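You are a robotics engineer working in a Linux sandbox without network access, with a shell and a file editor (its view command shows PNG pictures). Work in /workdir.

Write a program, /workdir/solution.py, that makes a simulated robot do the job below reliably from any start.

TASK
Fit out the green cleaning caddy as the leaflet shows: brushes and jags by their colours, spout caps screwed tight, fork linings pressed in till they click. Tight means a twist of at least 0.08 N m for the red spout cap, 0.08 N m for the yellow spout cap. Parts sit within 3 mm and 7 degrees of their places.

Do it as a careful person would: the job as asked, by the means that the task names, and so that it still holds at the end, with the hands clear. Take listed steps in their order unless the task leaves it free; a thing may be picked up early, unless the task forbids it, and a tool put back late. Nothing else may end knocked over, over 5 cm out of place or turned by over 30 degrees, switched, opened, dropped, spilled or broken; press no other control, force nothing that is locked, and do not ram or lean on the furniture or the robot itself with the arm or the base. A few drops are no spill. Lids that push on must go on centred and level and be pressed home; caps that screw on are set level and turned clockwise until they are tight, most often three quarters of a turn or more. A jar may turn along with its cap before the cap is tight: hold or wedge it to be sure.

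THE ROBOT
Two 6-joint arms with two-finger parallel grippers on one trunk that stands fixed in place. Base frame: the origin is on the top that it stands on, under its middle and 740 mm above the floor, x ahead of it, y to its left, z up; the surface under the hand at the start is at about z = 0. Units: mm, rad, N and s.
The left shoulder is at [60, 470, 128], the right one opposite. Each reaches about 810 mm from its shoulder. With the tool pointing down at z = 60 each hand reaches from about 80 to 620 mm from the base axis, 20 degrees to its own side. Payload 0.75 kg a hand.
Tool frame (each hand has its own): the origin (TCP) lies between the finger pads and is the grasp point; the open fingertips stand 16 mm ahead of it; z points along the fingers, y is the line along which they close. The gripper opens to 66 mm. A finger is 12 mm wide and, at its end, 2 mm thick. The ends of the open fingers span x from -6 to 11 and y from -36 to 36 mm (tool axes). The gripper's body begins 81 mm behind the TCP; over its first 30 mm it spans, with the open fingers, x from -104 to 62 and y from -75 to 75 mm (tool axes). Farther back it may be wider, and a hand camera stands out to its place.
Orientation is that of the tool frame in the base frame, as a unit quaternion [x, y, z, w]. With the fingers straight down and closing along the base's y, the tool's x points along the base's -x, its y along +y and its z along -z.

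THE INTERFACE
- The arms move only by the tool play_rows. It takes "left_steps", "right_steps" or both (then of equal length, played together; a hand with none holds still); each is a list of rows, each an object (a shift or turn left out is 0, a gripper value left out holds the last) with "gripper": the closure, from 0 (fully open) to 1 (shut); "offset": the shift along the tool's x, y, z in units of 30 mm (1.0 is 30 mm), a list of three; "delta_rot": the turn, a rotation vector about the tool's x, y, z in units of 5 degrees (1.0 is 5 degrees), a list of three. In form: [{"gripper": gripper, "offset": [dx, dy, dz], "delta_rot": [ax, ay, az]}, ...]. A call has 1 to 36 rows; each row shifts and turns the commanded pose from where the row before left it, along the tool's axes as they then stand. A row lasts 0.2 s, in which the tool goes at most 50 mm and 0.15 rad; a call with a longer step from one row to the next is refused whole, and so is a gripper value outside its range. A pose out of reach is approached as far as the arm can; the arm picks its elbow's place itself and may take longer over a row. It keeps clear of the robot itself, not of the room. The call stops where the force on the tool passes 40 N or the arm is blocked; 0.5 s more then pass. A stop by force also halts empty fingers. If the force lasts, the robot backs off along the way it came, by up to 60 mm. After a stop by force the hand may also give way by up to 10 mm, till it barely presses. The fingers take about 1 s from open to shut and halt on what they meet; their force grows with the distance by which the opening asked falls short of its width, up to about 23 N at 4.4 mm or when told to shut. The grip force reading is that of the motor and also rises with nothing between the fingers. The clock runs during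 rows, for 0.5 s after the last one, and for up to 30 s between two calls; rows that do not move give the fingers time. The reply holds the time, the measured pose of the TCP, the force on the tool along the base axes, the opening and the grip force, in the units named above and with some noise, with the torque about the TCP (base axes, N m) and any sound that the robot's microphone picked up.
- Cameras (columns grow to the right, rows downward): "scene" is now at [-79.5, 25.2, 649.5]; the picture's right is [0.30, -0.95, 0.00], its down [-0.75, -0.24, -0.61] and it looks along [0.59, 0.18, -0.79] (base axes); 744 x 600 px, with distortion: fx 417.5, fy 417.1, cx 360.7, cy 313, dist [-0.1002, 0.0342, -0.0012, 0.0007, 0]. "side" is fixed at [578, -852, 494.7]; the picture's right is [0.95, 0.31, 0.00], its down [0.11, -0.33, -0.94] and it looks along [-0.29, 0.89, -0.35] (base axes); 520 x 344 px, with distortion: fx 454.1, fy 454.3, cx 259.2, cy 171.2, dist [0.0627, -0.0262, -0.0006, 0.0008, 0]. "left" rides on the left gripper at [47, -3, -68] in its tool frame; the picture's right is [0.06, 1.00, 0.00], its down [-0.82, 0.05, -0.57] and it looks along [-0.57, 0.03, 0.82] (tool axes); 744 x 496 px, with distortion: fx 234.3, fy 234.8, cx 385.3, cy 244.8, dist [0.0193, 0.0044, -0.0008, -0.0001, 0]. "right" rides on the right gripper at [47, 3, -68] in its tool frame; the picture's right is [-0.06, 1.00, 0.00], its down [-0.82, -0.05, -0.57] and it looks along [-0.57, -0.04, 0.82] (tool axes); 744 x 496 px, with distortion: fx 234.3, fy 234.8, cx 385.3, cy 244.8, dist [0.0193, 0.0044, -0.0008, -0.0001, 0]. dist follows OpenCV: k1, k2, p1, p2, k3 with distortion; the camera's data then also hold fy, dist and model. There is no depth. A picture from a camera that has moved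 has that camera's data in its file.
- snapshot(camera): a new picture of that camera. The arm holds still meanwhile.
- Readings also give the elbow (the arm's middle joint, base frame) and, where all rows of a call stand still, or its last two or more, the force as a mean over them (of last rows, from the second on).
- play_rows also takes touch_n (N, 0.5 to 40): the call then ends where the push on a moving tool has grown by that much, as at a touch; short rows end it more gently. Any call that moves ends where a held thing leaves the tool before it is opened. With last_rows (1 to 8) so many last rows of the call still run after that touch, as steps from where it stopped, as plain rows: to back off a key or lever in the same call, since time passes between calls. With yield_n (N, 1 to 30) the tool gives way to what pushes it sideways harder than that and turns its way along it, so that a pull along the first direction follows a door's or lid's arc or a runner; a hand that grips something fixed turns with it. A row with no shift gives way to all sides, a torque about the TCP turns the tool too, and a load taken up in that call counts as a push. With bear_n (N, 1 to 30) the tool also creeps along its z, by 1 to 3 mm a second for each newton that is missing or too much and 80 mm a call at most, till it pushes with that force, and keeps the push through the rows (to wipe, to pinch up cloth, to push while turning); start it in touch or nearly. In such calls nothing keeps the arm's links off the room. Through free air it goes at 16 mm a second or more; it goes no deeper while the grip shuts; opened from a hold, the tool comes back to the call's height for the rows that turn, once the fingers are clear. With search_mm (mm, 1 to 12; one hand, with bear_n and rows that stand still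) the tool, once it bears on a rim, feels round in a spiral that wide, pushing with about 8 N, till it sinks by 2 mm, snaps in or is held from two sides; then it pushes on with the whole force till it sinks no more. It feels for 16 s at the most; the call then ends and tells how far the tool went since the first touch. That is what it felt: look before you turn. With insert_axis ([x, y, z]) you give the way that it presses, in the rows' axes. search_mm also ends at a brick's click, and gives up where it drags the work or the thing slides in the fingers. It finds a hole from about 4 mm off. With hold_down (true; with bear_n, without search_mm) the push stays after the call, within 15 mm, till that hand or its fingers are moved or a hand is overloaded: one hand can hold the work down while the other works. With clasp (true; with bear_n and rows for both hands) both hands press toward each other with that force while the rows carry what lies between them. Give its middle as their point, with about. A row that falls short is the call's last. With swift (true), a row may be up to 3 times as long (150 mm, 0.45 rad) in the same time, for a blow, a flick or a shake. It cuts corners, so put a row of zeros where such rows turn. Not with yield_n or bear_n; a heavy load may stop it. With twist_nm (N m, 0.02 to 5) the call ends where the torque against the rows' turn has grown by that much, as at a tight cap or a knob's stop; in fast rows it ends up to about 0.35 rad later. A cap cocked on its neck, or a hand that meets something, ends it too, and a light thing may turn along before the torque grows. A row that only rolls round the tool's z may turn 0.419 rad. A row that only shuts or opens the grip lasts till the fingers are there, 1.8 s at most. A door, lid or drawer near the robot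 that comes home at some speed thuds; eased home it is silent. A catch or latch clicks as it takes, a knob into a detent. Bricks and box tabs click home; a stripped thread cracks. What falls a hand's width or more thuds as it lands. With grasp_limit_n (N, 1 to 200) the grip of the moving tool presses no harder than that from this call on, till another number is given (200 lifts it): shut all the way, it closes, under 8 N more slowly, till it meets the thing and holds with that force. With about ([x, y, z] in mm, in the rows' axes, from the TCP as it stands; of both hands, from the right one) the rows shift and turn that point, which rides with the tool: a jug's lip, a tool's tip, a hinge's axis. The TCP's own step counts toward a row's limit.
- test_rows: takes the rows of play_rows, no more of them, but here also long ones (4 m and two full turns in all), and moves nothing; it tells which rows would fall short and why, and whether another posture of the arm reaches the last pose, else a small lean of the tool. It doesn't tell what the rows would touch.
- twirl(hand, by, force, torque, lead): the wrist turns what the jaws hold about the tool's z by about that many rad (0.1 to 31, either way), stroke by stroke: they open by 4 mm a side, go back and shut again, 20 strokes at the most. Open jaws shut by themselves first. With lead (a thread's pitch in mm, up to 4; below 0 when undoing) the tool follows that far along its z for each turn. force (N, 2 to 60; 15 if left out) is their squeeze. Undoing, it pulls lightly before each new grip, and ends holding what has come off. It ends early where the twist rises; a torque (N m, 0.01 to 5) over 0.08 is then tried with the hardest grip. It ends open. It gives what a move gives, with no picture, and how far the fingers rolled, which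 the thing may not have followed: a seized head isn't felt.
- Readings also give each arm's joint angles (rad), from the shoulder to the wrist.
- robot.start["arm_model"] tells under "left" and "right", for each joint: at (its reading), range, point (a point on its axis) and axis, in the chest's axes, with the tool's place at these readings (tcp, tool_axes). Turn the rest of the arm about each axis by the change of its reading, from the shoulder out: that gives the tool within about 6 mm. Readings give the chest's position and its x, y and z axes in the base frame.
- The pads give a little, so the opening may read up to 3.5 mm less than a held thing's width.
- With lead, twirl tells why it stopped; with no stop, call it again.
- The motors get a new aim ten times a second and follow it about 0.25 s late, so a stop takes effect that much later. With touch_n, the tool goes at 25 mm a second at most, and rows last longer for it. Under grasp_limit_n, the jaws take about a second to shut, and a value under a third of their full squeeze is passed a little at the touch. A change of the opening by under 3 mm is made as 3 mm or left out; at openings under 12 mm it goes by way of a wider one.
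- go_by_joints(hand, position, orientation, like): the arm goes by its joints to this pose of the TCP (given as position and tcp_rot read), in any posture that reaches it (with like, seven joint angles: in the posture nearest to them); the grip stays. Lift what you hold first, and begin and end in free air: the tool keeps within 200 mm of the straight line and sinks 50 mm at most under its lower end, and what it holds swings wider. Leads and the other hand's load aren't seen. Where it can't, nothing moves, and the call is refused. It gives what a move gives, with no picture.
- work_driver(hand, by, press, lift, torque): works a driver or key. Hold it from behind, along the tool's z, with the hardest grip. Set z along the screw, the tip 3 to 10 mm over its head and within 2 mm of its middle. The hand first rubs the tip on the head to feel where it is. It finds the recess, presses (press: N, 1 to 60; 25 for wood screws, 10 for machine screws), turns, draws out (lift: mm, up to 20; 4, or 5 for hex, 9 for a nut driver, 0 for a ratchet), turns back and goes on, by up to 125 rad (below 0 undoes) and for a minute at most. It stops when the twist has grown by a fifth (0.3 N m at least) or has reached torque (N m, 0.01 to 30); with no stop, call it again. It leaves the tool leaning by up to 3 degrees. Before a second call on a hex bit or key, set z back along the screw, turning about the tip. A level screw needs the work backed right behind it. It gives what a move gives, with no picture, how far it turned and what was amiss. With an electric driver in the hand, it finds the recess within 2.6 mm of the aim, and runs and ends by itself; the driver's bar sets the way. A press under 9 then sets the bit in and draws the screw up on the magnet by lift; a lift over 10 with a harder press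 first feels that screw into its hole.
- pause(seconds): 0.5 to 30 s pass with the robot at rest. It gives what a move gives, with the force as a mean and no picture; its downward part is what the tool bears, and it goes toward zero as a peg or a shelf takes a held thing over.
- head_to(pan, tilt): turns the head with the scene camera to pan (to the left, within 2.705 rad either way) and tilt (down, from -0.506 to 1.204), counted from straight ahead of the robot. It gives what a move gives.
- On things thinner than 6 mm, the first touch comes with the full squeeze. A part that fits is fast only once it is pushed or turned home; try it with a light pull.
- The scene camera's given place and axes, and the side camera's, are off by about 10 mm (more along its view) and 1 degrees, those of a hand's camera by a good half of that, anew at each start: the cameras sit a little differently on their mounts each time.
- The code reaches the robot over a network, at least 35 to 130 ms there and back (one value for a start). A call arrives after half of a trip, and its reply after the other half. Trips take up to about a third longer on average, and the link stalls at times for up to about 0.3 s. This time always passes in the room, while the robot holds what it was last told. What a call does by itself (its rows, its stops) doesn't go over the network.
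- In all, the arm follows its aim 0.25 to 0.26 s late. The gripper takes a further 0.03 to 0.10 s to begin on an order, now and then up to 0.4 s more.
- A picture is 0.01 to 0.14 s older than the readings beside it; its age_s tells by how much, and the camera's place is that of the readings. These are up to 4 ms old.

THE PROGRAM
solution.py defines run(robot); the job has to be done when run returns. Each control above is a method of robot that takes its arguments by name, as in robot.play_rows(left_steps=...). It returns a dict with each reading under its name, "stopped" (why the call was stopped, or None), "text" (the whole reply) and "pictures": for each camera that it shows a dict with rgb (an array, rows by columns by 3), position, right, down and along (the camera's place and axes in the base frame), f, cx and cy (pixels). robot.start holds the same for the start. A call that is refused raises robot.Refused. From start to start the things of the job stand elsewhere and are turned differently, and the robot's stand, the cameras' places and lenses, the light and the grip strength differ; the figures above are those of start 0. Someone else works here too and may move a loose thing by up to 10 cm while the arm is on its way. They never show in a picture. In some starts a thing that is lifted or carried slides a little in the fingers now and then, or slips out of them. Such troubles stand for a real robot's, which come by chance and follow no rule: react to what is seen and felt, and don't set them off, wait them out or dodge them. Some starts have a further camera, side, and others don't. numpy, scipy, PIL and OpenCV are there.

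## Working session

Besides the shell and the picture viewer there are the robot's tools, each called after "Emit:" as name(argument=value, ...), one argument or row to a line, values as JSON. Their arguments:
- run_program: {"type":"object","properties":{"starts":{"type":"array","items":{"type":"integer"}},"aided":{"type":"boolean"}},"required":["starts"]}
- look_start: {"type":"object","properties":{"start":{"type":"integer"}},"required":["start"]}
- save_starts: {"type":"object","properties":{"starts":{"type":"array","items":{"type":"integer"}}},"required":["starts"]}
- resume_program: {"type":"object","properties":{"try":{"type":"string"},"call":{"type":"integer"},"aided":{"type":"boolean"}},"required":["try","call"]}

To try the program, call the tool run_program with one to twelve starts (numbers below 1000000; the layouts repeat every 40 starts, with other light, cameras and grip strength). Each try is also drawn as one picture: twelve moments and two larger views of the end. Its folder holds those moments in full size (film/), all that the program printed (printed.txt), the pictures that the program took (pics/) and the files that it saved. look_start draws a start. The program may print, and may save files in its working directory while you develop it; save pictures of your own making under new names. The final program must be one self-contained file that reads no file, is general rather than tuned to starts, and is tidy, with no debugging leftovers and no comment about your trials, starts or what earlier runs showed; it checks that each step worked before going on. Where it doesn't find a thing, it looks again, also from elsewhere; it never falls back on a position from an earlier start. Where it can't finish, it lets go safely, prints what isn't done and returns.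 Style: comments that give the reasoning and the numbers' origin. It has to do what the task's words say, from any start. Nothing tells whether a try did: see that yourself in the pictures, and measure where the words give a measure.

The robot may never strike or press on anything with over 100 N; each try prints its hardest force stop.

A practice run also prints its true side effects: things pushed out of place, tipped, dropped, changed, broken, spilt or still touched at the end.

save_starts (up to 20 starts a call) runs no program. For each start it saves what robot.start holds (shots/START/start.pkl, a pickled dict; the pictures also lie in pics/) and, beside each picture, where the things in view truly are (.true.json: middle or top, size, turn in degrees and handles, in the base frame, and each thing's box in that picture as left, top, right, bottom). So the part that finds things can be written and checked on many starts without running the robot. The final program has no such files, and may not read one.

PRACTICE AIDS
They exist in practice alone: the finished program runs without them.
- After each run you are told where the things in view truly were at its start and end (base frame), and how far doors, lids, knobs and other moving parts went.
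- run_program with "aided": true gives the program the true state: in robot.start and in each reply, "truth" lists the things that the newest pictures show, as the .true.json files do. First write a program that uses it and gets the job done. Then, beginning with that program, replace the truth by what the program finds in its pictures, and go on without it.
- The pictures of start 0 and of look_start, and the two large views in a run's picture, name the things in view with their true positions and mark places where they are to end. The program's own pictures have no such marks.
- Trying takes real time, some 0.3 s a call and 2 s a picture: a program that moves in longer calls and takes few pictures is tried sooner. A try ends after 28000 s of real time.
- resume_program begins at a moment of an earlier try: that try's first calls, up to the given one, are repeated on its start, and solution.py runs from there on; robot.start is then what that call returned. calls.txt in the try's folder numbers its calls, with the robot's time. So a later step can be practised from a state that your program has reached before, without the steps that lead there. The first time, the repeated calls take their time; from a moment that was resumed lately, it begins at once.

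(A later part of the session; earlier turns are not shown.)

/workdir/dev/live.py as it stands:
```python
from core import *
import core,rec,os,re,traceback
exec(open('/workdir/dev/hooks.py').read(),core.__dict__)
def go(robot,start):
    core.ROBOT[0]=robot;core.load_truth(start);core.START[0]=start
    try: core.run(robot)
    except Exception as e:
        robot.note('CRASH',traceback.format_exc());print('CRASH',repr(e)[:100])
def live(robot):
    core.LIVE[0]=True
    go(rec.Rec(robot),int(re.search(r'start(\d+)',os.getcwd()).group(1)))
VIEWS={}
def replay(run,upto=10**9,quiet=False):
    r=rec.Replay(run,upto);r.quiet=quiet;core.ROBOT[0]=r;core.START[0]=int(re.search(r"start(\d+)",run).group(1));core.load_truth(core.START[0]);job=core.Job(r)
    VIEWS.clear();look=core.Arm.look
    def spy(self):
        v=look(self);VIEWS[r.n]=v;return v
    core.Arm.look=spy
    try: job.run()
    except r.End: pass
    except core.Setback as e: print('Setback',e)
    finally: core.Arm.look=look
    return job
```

```bash
cd /workdir; cat dev/only.json; echo; cat dev/tests.json; echo; cat solution.py; ls runs | tail -15; wc -l dev/src/*.py src/*.py 2>/dev/null
```

```text
{"40": ["bottle", "cap"], "41": ["bottle", "cap"], "42": ["bottle", "cap"], "44": ["bottle", "cap"], "113": ["bottle", "cap"], "45": ["bottle", "cap"], "48": ["fork"], "49": ["fork"], "50": ["fork"], "51": ["left fork"]}
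{"40": ["blind1", "blind2"], "41": ["lift"], "42": ["lift0", "topple"], "44": ["undo"], "45": ["lift", "topple"], "48": ["drop fork"], "49": ["drop fork"], "50": ["drop fork"], "51": ["drop fork"]}
import sys
sys.path.insert(0,'/workdir/dev')
import live
def run(robot): live.live(robot)
022_start63
022_start64
022_start95
023_start105
023_start106
023_start107
023_start110
023_start111
023_start112
023_start113
023_start115
023_start116
023_start117
023_start54
023_start95
   318 src/10_geometry.py
    83 src/20_kinematics.py
   284 src/30_pictures.py
    42 src/40_hand.py
   108 src/45_models.py
   155 src/47_kinds.py
   229 src/50_arms.py
    97 src/55_survey.py
   345 src/60_world.py
   310 src/70_planning.py
   136 src/80_bench.py
   424 src/90_job.py
  2531 total
```

Emit:
run_program(
  starts=[40,41,42,44,45,113,48,49,50,51],
  aided=true,
)

```text
start 40: the program ran to its end; ended at 593 s after 343 calls; force stops 0; side effects: none; picture: runs/024_start40/film.png
truly, at the start (base frame, mm): caddy fork middle [445.0, 425.0, 85.0], turned -90.0 degrees; caddy fork middle [445.0, 495.0, 85.0], turned -90.0 degrees; three colour tip block middle [227.0, 493.0, 32.0], turned -166.0 degrees; red bore brush middle [455.0, 162.0, 56.0], turned -90.0 degrees; yellow bore brush middle [455.0, 330.0, 56.0], turned -90.0 degrees; blue bore brush middle [455.0, 106.0, 56.0], turned -90.0 degrees; red patch jag middle [455.0, 50.0, 47.0], turned -90.0 degrees; yellow patch jag middle [455.0, 218.0, 47.0], turned -90.0 degrees; blue patch jag middle [455.0, 274.0, 47.0], turned -90.0 degrees; square solvent bottle middle [231.0, -71.0, 55.0], turned -107.0 degrees; square oil bottle middle [475.0, -184.0, 52.0], turned -140.0 degrees; patch tin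 middle [171.0, 110.0, 21.0], turned 17.0 degrees; wooden rod handle middle [410.0, -205.0, 71.0], turned -90.0 degrees; brass rod guide middle [533.0, -136.0, 15.0], turned -124.0 degrees; orange fork lining middle [455.0, 580.0, 34.0], turned -90.0 degrees; orange fork lining middle [370.0, 580.0, 34.0], turned -90.0 degrees
truly, at the end (base frame, mm): caddy fork middle [445.0, 425.0, 85.0], turned -90.0 degrees; caddy fork middle [445.0, 495.0, 85.0], turned -90.0 degrees; three colour tip block middle [227.0, 493.0, 32.0], turned -166.0 degrees; red bore brush middle [455.0, 162.0, 56.0], turned -90.0 degrees; yellow bore brush middle [455.0, 330.0, 56.0], turned -90.0 degrees; blue bore brush middle [455.0, 106.0, 56.0], turned -90.0 degrees; red patch jag middle [455.0, 50.0, 47.0], turned -90.0 degrees; yellow patch jag middle [455.0, 218.0, 47.0], turned -90.0 degrees; blue patch jag middle [455.0, 274.0, 47.0], turned -90.0 degrees; square solvent bottle middle [349.0, 150.0, 61.0], turned 0.0 degrees; square oil bottle middle [280.0, 88.0, 58.0], turned -89.0 degrees; patch tin middle [171.0, 110.0, 21.0], turned 16.0 degrees; wooden rod handle middle [410.0, -205.0, 71.0], turned -90.0 degrees; brass rod guide middle [533.0, -136.0, 15.0], turned -124.0 degrees; orange fork lining middle [455.0, 580.0, 34.0], turned -90.0 degrees; orange fork lining middle [370.0, 580.0, 34.0], turned -90.0 degrees
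The caddy is fitted out.

start 41: the program ran to its end; ended at 3141 s after 1671 calls; force stops 0; side effects: none; picture: runs/024_start41/film.png
truly, at the start (base frame, mm): caddy fork middle [445.0, 425.0, 85.0], turned -90.0 degrees; caddy fork middle [445.0, 495.0, 85.0], turned -90.0 degrees; three colour tip block middle [271.0, 579.0, 32.0], turned 8.0 degrees; red bore brush middle [455.0, 162.0, 56.0], turned -90.0 degrees; yellow bore brush middle [455.0, 330.0, 56.0], turned -90.0 degrees; blue bore brush middle [455.0, 106.0, 56.0], turned -90.0 degrees; red patch jag middle [455.0, 50.0, 47.0], turned -90.0 degrees; yellow patch jag middle [455.0, 218.0, 47.0], turned -90.0 degrees; blue patch jag middle [455.0, 274.0, 47.0], turned -90.0 degrees; square solvent bottle middle [446.0, -69.0, 55.0], turned 19.0 degrees; square oil bottle middle [600.0, -129.0, 17.0], turned -8.0 degrees; patch tin middle [209.0, -72.0, 27.0], turned -18.0 degrees; wooden rod handle middle [410.0, -205.0, 71.0], turned -90.0 degrees; brass rod guide middle [326.0, -163.0, 27.0], turned -84.0 degrees; orange fork lining middle [488.0, 573.0, 25.0], turned 41.0 degrees; orange fork lining middle [383.0, 561.0, 25.0], turned 103.0 degrees
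truly, at the end (base frame, mm): caddy fork middle [445.0, 425.0, 85.0], turned -90.0 degrees; caddy fork middle [445.0, 495.0, 85.0], turned -90.0 degrees; three colour tip block middle [271.0, 579.0, 32.0], turned 8.0 degrees; red bore brush middle [455.0, 162.0, 56.0], turned -90.0 degrees; yellow bore brush middle [455.0, 330.0, 56.0], turned -90.0 degrees; blue bore brush middle [455.0, 106.0, 56.0], turned -90.0 degrees; red patch jag middle [455.0, 50.0, 47.0], turned -90.0 degrees; yellow patch jag middle [455.0, 218.0, 47.0], turned -90.0 degrees; blue patch jag middle [455.0, 274.0, 47.0], turned -90.0 degrees; square solvent bottle middle [262.0, 261.0, 60.0], turned -180.0 degrees; square oil bottle middle [280.0, 88.0, 58.0], turned 1.0 degrees; patch tin middle [209.0, -72.0, 27.0], turned -18.0 degrees; wooden rod handle middle [410.0, -205.0, 71.0], turned -90.0 degrees; brass rod guide middle [326.0, -163.0, 27.0], turned -84.0 degrees; orange fork lining middle [488.0, 573.0, 25.0], turned 42.0 degrees; orange fork lining middle [383.0, 561.0, 25.0], turned 105.0 degrees
Giving up on the solvent bottle: the solvent bottle can't be found.
Giving up on the solvent bottle: the solvent bottle can't be found.
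Not done: solvent bottle, red cap

start 42: the program ran to its end; ended at 640 s after 395 calls; force stops 0; side effects: none; picture: runs/024_start42/film.png
truly, at the start (base frame, mm): caddy fork middle [445.0, 425.0, 85.0], turned -90.0 degrees; caddy fork middle [445.0, 495.0, 85.0], turned -90.0 degrees; three colour tip block middle [250.0, 522.0, 32.0], turned -25.0 degrees; red bore brush middle [455.0, 162.0, 56.0], turned -90.0 degrees; yellow bore brush middle [455.0, 330.0, 56.0], turned -90.0 degrees; blue bore brush middle [455.0, 106.0, 56.0], turned -90.0 degrees; red patch jag middle [455.0, 50.0, 47.0], turned -90.0 degrees; yellow patch jag middle [455.0, 218.0, 47.0], turned -90.0 degrees; blue patch jag middle [455.0, 274.0, 47.0], turned -90.0 degrees; square solvent bottle middle [480.0, -13.0, 55.0], turned 94.0 degrees; square oil bottle middle [196.0, -91.0, 52.0], turned 173.0 degrees; patch tin middle [476.0, -163.0, 27.0], turned 45.0 degrees; wooden rod handle middle [410.0, -205.0, 71.0], turned -90.0 degrees; brass rod guide middle [206.0, 27.0, 27.0], turned -168.0 degrees; orange fork lining middle [514.0, 559.0, 22.0], turned 0.0 degrees; orange fork lining middle [351.0, 520.0, 25.0], turned 138.0 degrees
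truly, at the end (base frame, mm): caddy fork middle [445.0, 425.0, 85.0], turned -90.0 degrees; caddy fork middle [445.0, 495.0, 85.0], turned -90.0 degrees; three colour tip block middle [250.0, 522.0, 32.0], turned -25.0 degrees; red bore brush middle [455.0, 162.0, 56.0], turned -90.0 degrees; yellow bore brush middle [455.0, 330.0, 56.0], turned -90.0 degrees; blue bore brush middle [455.0, 106.0, 56.0], turned -90.0 degrees; red patch jag middle [455.0, 50.0, 47.0], turned -90.0 degrees; yellow patch jag middle [455.0, 218.0, 47.0], turned -90.0 degrees; blue patch jag middle [455.0, 274.0, 47.0], turned -90.0 degrees; square solvent bottle middle [348.0, 150.0, 61.0], turned -180.0 degrees; square oil bottle middle [280.0, 88.0, 58.0], turned 90.0 degrees; patch tin middle [476.0, -163.0, 27.0], turned 45.0 degrees; wooden rod handle middle [410.0, -205.0, 71.0], turned -90.0 degrees; brass rod guide middle [206.0, 27.0, 27.0], turned -168.0 degrees; orange fork lining middle [514.0, 559.0, 22.0], turned 0.0 degrees; orange fork lining middle [351.0, 520.0, 25.0], turned 138.0 degrees
The caddy is fitted out.

start 44: the program ran to its end; ended at 904 s after 491 calls; force stops 0; side effects: none; picture: runs/024_start44/film.png
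truly, at the start (base frame, mm): caddy fork middle [445.0, 425.0, 85.0], turned -90.0 degrees; caddy fork middle [445.0, 495.0, 85.0], turned -90.0 degrees; three colour tip block middle [327.0, 444.0, 32.0], turned -113.0 degrees; red bore brush middle [455.0, 162.0, 56.0], turned -90.0 degrees; yellow bore brush middle [455.0, 330.0, 56.0], turned -90.0 degrees; blue bore brush middle [455.0, 106.0, 56.0], turned -90.0 degrees; red patch jag middle [455.0, 50.0, 47.0], turned -90.0 degrees; yellow patch jag middle [455.0, 218.0, 47.0], turned -90.0 degrees; blue patch jag middle [455.0, 274.0, 47.0], turned -90.0 degrees; square solvent bottle middle [468.0, -175.0, 55.0], turned -76.0 degrees; square oil bottle middle [527.0, -52.0, 40.0], turned -173.0 degrees; patch tin middle [208.0, -161.0, 27.0], turned 114.0 degrees; wooden rod handle middle [410.0, -205.0, 71.0], turned -90.0 degrees; brass rod guide middle [393.0, -55.0, 27.0], turned 171.0 degrees; orange fork lining middle [475.0, 573.0, 25.0], turned 100.0 degrees; orange fork lining middle [364.0, 559.0, 25.0], turned 86.0 degrees
truly, at the end (base frame, mm): caddy fork middle [445.0, 425.0, 85.0], turned -90.0 degrees; caddy fork middle [445.0, 495.0, 85.0], turned -90.0 degrees; three colour tip block middle [327.0, 444.0, 32.0], turned -113.0 degrees; red bore brush middle [455.0, 162.0, 56.0], turned -90.0 degrees; yellow bore brush middle [455.0, 330.0, 56.0], turned -90.0 degrees; blue bore brush middle [455.0, 106.0, 56.0], turned -90.0 degrees; red patch jag middle [455.0, 50.0, 47.0], turned -90.0 degrees; yellow patch jag middle [455.0, 218.0, 47.0], turned -90.0 degrees; blue patch jag middle [455.0, 274.0, 47.0], turned -90.0 degrees; square solvent bottle middle [348.0, 150.0, 61.0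], turned -178.0 degrees; square oil bottle middle [280.0, 88.0, 58.0], turned 1.0 degrees; patch tin middle [208.0, -161.0, 27.0], turned 114.0 degrees; wooden rod handle middle [410.0, -205.0, 71.0], turned -90.0 degrees; brass rod guide middle [393.0, -55.0, 27.0], turned 171.0 degrees; orange fork lining middle [475.0, 573.0, 25.0], turned 101.0 degrees; orange fork lining middle [364.0, 559.0, 25.0], turned 87.0 degrees
The caddy is fitted out.

start 45: the program ran to its end; ended at 1108 s after 625 calls; force stops 0; side effects: none; picture: runs/024_start45/film.png
truly, at the start (base frame, mm): caddy fork middle [445.0, 425.0, 85.0], turned -90.0 degrees; caddy fork middle [445.0, 495.0, 85.0], turned -90.0 degrees; three colour tip block middle [168.0, 181.0, 28.0], turned -114.0 degrees; red bore brush middle [455.0, 162.0, 56.0], turned -90.0 degrees; yellow bore brush middle [455.0, 330.0, 56.0], turned -90.0 degrees; blue bore brush middle [455.0, 106.0, 56.0], turned -90.0 degrees; red patch jag middle [455.0, 50.0, 47.0], turned -90.0 degrees; yellow patch jag middle [455.0, 218.0, 47.0], turned -90.0 degrees; blue patch jag middle [455.0, 274.0, 47.0], turned -90.0 degrees; square solvent bottle middle [442.0, -20.0, 55.0], turned -54.0 degrees; square oil bottle middle [261.0, -75.0, 52.0], turned 44.0 degrees; patch tin middle [167.0, 2.0, 15.0], turned -84.0 degrees; wooden rod handle middle [410.0, -205.0, 71.0], turned -90.0 degrees; brass rod guide middle [369.0, -185.0, 27.0], turned -149.0 degrees; orange fork lining middle [475.0, 592.0, 25.0], turned -48.0 degrees; orange fork lining middle [328.0, 599.0, 25.0], turned 111.0 degrees
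truly, at the end (base frame, mm): caddy fork middle [445.0, 425.0, 85.0], turned -90.0 degrees; caddy fork middle [445.0, 495.0, 85.0], turned -90.0 degrees; three colour tip block middle [168.0, 181.0, 28.0], turned -114.0 degrees; red bore brush middle [455.0, 162.0, 56.0], turned -90.0 degrees; yellow bore brush middle [455.0, 330.0, 56.0], turned -90.0 degrees; blue bore brush middle [455.0, 106.0, 56.0], turned -90.0 degrees; red patch jag middle [455.0, 50.0, 47.0], turned -90.0 degrees; yellow patch jag middle [455.0, 218.0, 47.0], turned -90.0 degrees; blue patch jag middle [455.0, 274.0, 47.0], turned -90.0 degrees; square solvent bottle middle [348.0, 150.0, 61.0], turned -179.0 degrees; square oil bottle middle [280.0, 88.0, 58.0], turned 89.0 degrees; patch tin middle [167.0, 2.0, 15.0], turned -84.0 degrees; wooden rod handle middle [410.0, -205.0, 71.0], turned -90.0 degrees; brass rod guide middle [369.0, -185.0, 27.0], turned -149.0 degrees; orange fork lining middle [475.0, 592.0, 25.0], turned -48.0 degrees; orange fork lining middle [328.0, 599.0, 25.0], turned 111.0 degrees
The caddy is fitted out.

start 113: the program ran to its end; ended at 571 s after 354 calls; force stops 0; side effects: none; picture: runs/024_start113/film.png
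truly, at the start (base frame, mm): caddy fork middle [445.0, 525.0, 85.0], turned -90.0 degrees; caddy fork middle [445.0, 595.0, 85.0], turned -90.0 degrees; three colour tip block middle [264.0, 541.0, 32.0], turned -179.0 degrees; red bore brush middle [455.0, 262.0, 56.0], turned -90.0 degrees; yellow bore brush middle [455.0, 430.0, 56.0], turned -90.0 degrees; blue bore brush middle [455.0, 206.0, 56.0], turned -90.0 degrees; red patch jag middle [455.0, 150.0, 47.0], turned -90.0 degrees; yellow patch jag middle [455.0, 318.0, 47.0], turned -90.0 degrees; blue patch jag middle [455.0, 374.0, 47.0], turned -90.0 degrees; square solvent bottle middle [129.0, 188.0, 22.0], turned -180.0 degrees; square oil bottle middle [463.0, -101.0, 52.0], turned -127.0 degrees; patch tin middle [221.0, -98.0, 27.0], turned -104.0 degrees; wooden rod handle middle [410.0, -105.0, 71.0], turned -90.0 degrees; brass rod guide middle [548.0, 13.0, 15.0], turned -21.0 degrees; orange fork lining middle [455.0, 680.0, 34.0], turned -90.0 degrees; orange fork lining middle [340.0, 662.0, 25.0], turned -68.0 degrees
truly, at the end (base frame, mm): caddy fork middle [445.0, 525.0, 85.0], turned -90.0 degrees; caddy fork middle [445.0, 595.0, 85.0], turned -90.0 degrees; three colour tip block middle [264.0, 541.0, 32.0], turned -179.0 degrees; red bore brush middle [455.0, 262.0, 56.0], turned -90.0 degrees; yellow bore brush middle [455.0, 430.0, 56.0], turned -90.0 degrees; blue bore brush middle [455.0, 206.0, 56.0], turned -90.0 degrees; red patch jag middle [455.0, 150.0, 47.0], turned -90.0 degrees; yellow patch jag middle [455.0, 318.0, 47.0], turned -90.0 degrees; blue patch jag middle [455.0, 374.0, 47.0], turned -90.0 degrees; square solvent bottle middle [348.0, 250.0, 61.0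], turned 89.0 degrees; square oil bottle middle [281.0, 188.0, 58.0], turned -90.0 degrees; patch tin middle [221.0, -98.0, 27.0], turned -104.0 degrees; wooden rod handle middle [410.0, -105.0, 71.0], turned -90.0 degrees; brass rod guide middle [548.0, 13.0, 15.0], turned -21.0 degrees; orange fork lining middle [455.0, 680.0, 34.0], turned -90.0 degrees; orange fork lining middle [340.0, 662.0, 25.0], turned -69.0 degrees
The caddy is fitted out.

start 48: the program ran to its end; ended at 275 s after 239 calls; force stops 0; side effects: none; picture: runs/024_start48/film.png
truly, at the start (base frame, mm): caddy fork middle [445.0, 475.0, 85.0], turned -90.0 degrees; caddy fork middle [445.0, 545.0, 85.0], turned -90.0 degrees; three colour tip block middle [203.0, 587.0, 32.0], turned 54.0 degrees; red bore brush middle [455.0, 212.0, 56.0], turned -90.0 degrees; yellow bore brush middle [455.0, 380.0, 56.0], turned -90.0 degrees; blue bore brush middle [455.0, 156.0, 56.0], turned -90.0 degrees; red patch jag middle [455.0, 100.0, 47.0], turned -90.0 degrees; yellow patch jag middle [455.0, 268.0, 47.0], turned -90.0 degrees; blue patch jag middle [455.0, 324.0, 47.0], turned -90.0 degrees; square solvent bottle middle [317.0, -53.0, 55.0], turned 39.0 degrees; square oil bottle middle [209.0, -30.0, 52.0], turned 177.0 degrees; patch tin middle [166.0, 41.0, 15.0], turned -29.0 degrees; wooden rod handle middle [410.0, -155.0, 71.0], turned -90.0 degrees; brass rod guide middle [339.0, -158.0, 27.0], turned 180.0 degrees; orange fork lining middle [480.0, 652.0, 25.0], turned 44.0 degrees; orange fork lining middle [370.0, 630.0, 34.0], turned -90.0 degrees
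truly, at the end (base frame, mm): caddy fork middle [341.0, 521.0, 20.0], turned -169.0 degrees; caddy fork middle [310.0, 78.0, 90.0], turned -90.0 degrees; three colour tip block middle [203.0, 587.0, 32.0], turned 54.0 degrees; red bore brush middle [455.0, 212.0, 56.0], turned -90.0 degrees; yellow bore brush middle [455.0, 380.0, 56.0], turned -90.0 degrees; blue bore brush middle [455.0, 156.0, 56.0], turned -90.0 degrees; red patch jag middle [455.0, 100.0, 47.0], turned -90.0 degrees; yellow patch jag middle [455.0, 268.0, 47.0], turned -90.0 degrees; blue patch jag middle [455.0, 324.0, 47.0], turned -90.0 degrees; square solvent bottle middle [317.0, -53.0, 55.0], turned 39.0 degrees; square oil bottle middle [209.0, -30.0, 52.0], turned 177.0 degrees; patch tin middle [166.0, 41.0, 15.0], turned -29.0 degrees; wooden rod handle middle [410.0, -155.0, 71.0], turned -90.0 degrees; brass rod guide middle [339.0, -158.0, 27.0], turned 180.0 degrees; orange fork lining middle [480.0, 652.0, 25.0], turned 45.0 degrees; orange fork lining middle [370.0, 630.0, 34.0], turned -90.0 degrees
Giving up on the left fork: the fork can't be gripped where it lies.
Giving up on the left fork: the fork can't be gripped where it lies.
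Not done: left fork

start 49: the program ran to its end; ended at 281 s after 235 calls; force stops 0; side effects: none; picture: runs/024_start49/film.png
truly, at the start (base frame, mm): caddy fork middle [445.0, 425.0, 85.0], turned -90.0 degrees; caddy fork middle [445.0, 495.0, 85.0], turned -90.0 degrees; three colour tip block middle [314.0, 512.0, 32.0], turned -17.0 degrees; red bore brush middle [455.0, 162.0, 56.0], turned -90.0 degrees; yellow bore brush middle [455.0, 330.0, 56.0], turned -90.0 degrees; blue bore brush middle [455.0, 106.0, 56.0], turned -90.0 degrees; red patch jag middle [455.0, 50.0, 47.0], turned -90.0 degrees; yellow patch jag middle [455.0, 218.0, 47.0], turned -90.0 degrees; blue patch jag middle [455.0, 274.0, 47.0], turned -90.0 degrees; square solvent bottle middle [443.0, -14.0, 55.0], turned 71.0 degrees; square oil bottle middle [403.0, -150.0, 52.0], turned 162.0 degrees; patch tin middle [172.0, 67.0, 21.0], turned 54.0 degrees; wooden rod handle middle [410.0, -205.0, 71.0], turned -90.0 degrees; brass rod guide middle [232.0, -42.0, 27.0], turned 38.0 degrees; orange fork lining middle [455.0, 580.0, 34.0], turned -90.0 degrees; orange fork lining middle [370.0, 580.0, 34.0], turned -90.0 degrees
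truly, at the end (base frame, mm): caddy fork middle [338.0, 438.0, 20.0], turned -13.0 degrees; caddy fork middle [310.0, 28.0, 90.0], turned -90.0 degrees; three colour tip block middle [314.0, 512.0, 32.0], turned -17.0 degrees; red bore brush middle [455.0, 162.0, 56.0], turned -90.0 degrees; yellow bore brush middle [455.0, 330.0, 56.0], turned -90.0 degrees; blue bore brush middle [455.0, 106.0, 56.0], turned -90.0 degrees; red patch jag middle [455.0, 50.0, 47.0], turned -90.0 degrees; yellow patch jag middle [455.0, 218.0, 47.0], turned -90.0 degrees; blue patch jag middle [455.0, 274.0, 47.0], turned -90.0 degrees; square solvent bottle middle [443.0, -14.0, 55.0], turned 71.0 degrees; square oil bottle middle [403.0, -150.0, 52.0], turned 162.0 degrees; patch tin middle [172.0, 67.0, 21.0], turned 54.0 degrees; wooden rod handle middle [410.0, -205.0, 71.0], turned -90.0 degrees; brass rod guide middle [232.0, -42.0, 27.0], turned 38.0 degrees; orange fork lining middle [455.0, 580.0, 34.0], turned -90.0 degrees; orange fork lining middle [370.0, 580.0, 34.0], turned -90.0 degrees
Giving up on the left fork: the fork can't be gripped where it lies.
Giving up on the left fork: the fork can't be gripped where it lies.
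Not done: left fork

start 50: the program ran to its end; ended at 269 s after 228 calls; force stops 0; side effects: none; picture: runs/024_start50/film.png
truly, at the start (base frame, mm): caddy fork middle [445.0, 425.0, 85.0], turned -90.0 degrees; caddy fork middle [445.0, 495.0, 85.0], turned -90.0 degrees; three colour tip block middle [257.0, 425.0, 32.0], turned -166.0 degrees; red bore brush middle [455.0, 162.0, 56.0], turned -90.0 degrees; yellow bore brush middle [455.0, 330.0, 56.0], turned -90.0 degrees; blue bore brush middle [455.0, 106.0, 56.0], turned -90.0 degrees; red patch jag middle [455.0, 50.0, 47.0], turned -90.0 degrees; yellow patch jag middle [455.0, 218.0, 47.0], turned -90.0 degrees; blue patch jag middle [455.0, 274.0, 47.0], turned -90.0 degrees; square solvent bottle middle [481.0, -93.0, 55.0], turned -118.0 degrees; square oil bottle middle [594.0, -131.0, 17.0], turned -66.0 degrees; patch tin middle [263.0, -192.0, 27.0], turned 59.0 degrees; wooden rod handle middle [410.0, -205.0, 71.0], turned -90.0 degrees; brass rod guide middle [379.0, -98.0, 27.0], turned -50.0 degrees; orange fork lining middle [492.0, 565.0, 25.0], turned -60.0 degrees; orange fork lining middle [331.0, 601.0, 25.0], turned 96.0 degrees
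truly, at the end (base frame, mm): caddy fork middle [352.0, 535.0, 20.0], turned -158.0 degrees; caddy fork middle [309.0, 28.0, 90.0], turned -90.0 degrees; three colour tip block middle [257.0, 425.0, 32.0], turned -166.0 degrees; red bore brush middle [455.0, 162.0, 56.0], turned -90.0 degrees; yellow bore brush middle [455.0, 330.0, 56.0], turned -90.0 degrees; blue bore brush middle [455.0, 106.0, 56.0], turned -90.0 degrees; red patch jag middle [455.0, 50.0, 47.0], turned -90.0 degrees; yellow patch jag middle [455.0, 218.0, 47.0], turned -90.0 degrees; blue patch jag middle [455.0, 274.0, 47.0], turned -90.0 degrees; square solvent bottle middle [481.0, -93.0, 55.0], turned -118.0 degrees; square oil bottle middle [594.0, -131.0, 17.0], turned -66.0 degrees; patch tin middle [263.0, -192.0, 27.0], turned 59.0 degrees; wooden rod handle middle [410.0, -205.0, 71.0], turned -90.0 degrees; brass rod guide middle [379.0, -98.0, 27.0], turned -50.0 degrees; orange fork lining middle [492.0, 565.0, 25.0], turned -62.0 degrees; orange fork lining middle [331.0, 601.0, 25.0], turned 99.0 degrees
Giving up on the left fork: the fork can't be gripped where it lies.
Giving up on the left fork: the fork can't be gripped where it lies.
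Not done: left fork

start 51: the program ran to its end; ended at 205 s after 186 calls; force stops 0; side effects: none; picture: runs/024_start51/film.png
truly, at the start (base frame, mm): caddy fork middle [445.0, 425.0, 85.0], turned -90.0 degrees; caddy fork middle [445.0, 495.0, 85.0], turned -90.0 degrees; three colour tip block middle [237.0, 475.0, 32.0], turned -76.0 degrees; red bore brush middle [455.0, 162.0, 56.0], turned -90.0 degrees; yellow bore brush middle [455.0, 330.0, 56.0], turned -90.0 degrees; blue bore brush middle [455.0, 106.0, 56.0], turned -90.0 degrees; red patch jag middle [455.0, 50.0, 47.0], turned -90.0 degrees; yellow patch jag middle [455.0, 218.0, 47.0], turned -90.0 degrees; blue patch jag middle [455.0, 274.0, 47.0], turned -90.0 degrees; square solvent bottle middle [533.0, -131.0, 43.0], turned 1.0 degrees; square oil bottle middle [166.0, -138.0, 40.0], turned -59.0 degrees; patch tin middle [446.0, -33.0, 27.0], turned 67.0 degrees; wooden rod handle middle [410.0, -205.0, 71.0], turned -90.0 degrees; brass rod guide middle [414.0, -146.0, 27.0], turned -33.0 degrees; orange fork lining middle [488.0, 584.0, 25.0], turned -49.0 degrees; orange fork lining middle [364.0, 602.0, 25.0], turned 74.0 degrees
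truly, at the end (base frame, mm): caddy fork middle [368.0, 442.0, 39.0], turned -34.0 degrees; caddy fork middle [309.0, 352.0, 90.0], turned -90.0 degrees; three colour tip block middle [236.0, 475.0, 32.0], turned -77.0 degrees; red bore brush middle [455.0, 162.0, 56.0], turned -90.0 degrees; yellow bore brush middle [455.0, 330.0, 56.0], turned -90.0 degrees; blue bore brush middle [455.0, 106.0, 56.0], turned -90.0 degrees; red patch jag middle [455.0, 50.0, 47.0], turned -90.0 degrees; yellow patch jag middle [455.0, 218.0, 47.0], turned -90.0 degrees; blue patch jag middle [455.0, 274.0, 47.0], turned -90.0 degrees; square solvent bottle middle [533.0, -131.0, 43.0], turned 1.0 degrees; square oil bottle middle [166.0, -138.0, 40.0], turned -59.0 degrees; patch tin middle [446.0, -33.0, 27.0], turned 67.0 degrees; wooden rod handle middle [410.0, -205.0, 71.0], turned -90.0 degrees; brass rod guide middle [414.0, -146.0, 27.0], turned -33.0 degrees; orange fork lining middle [488.0, 584.0, 25.0], turned -51.0 degrees; orange fork lining middle [364.0, 602.0, 25.0], turned 77.0 degrees
Giving up on the left fork: the fork can't be gripped where it lies.
The caddy is fitted out.
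```

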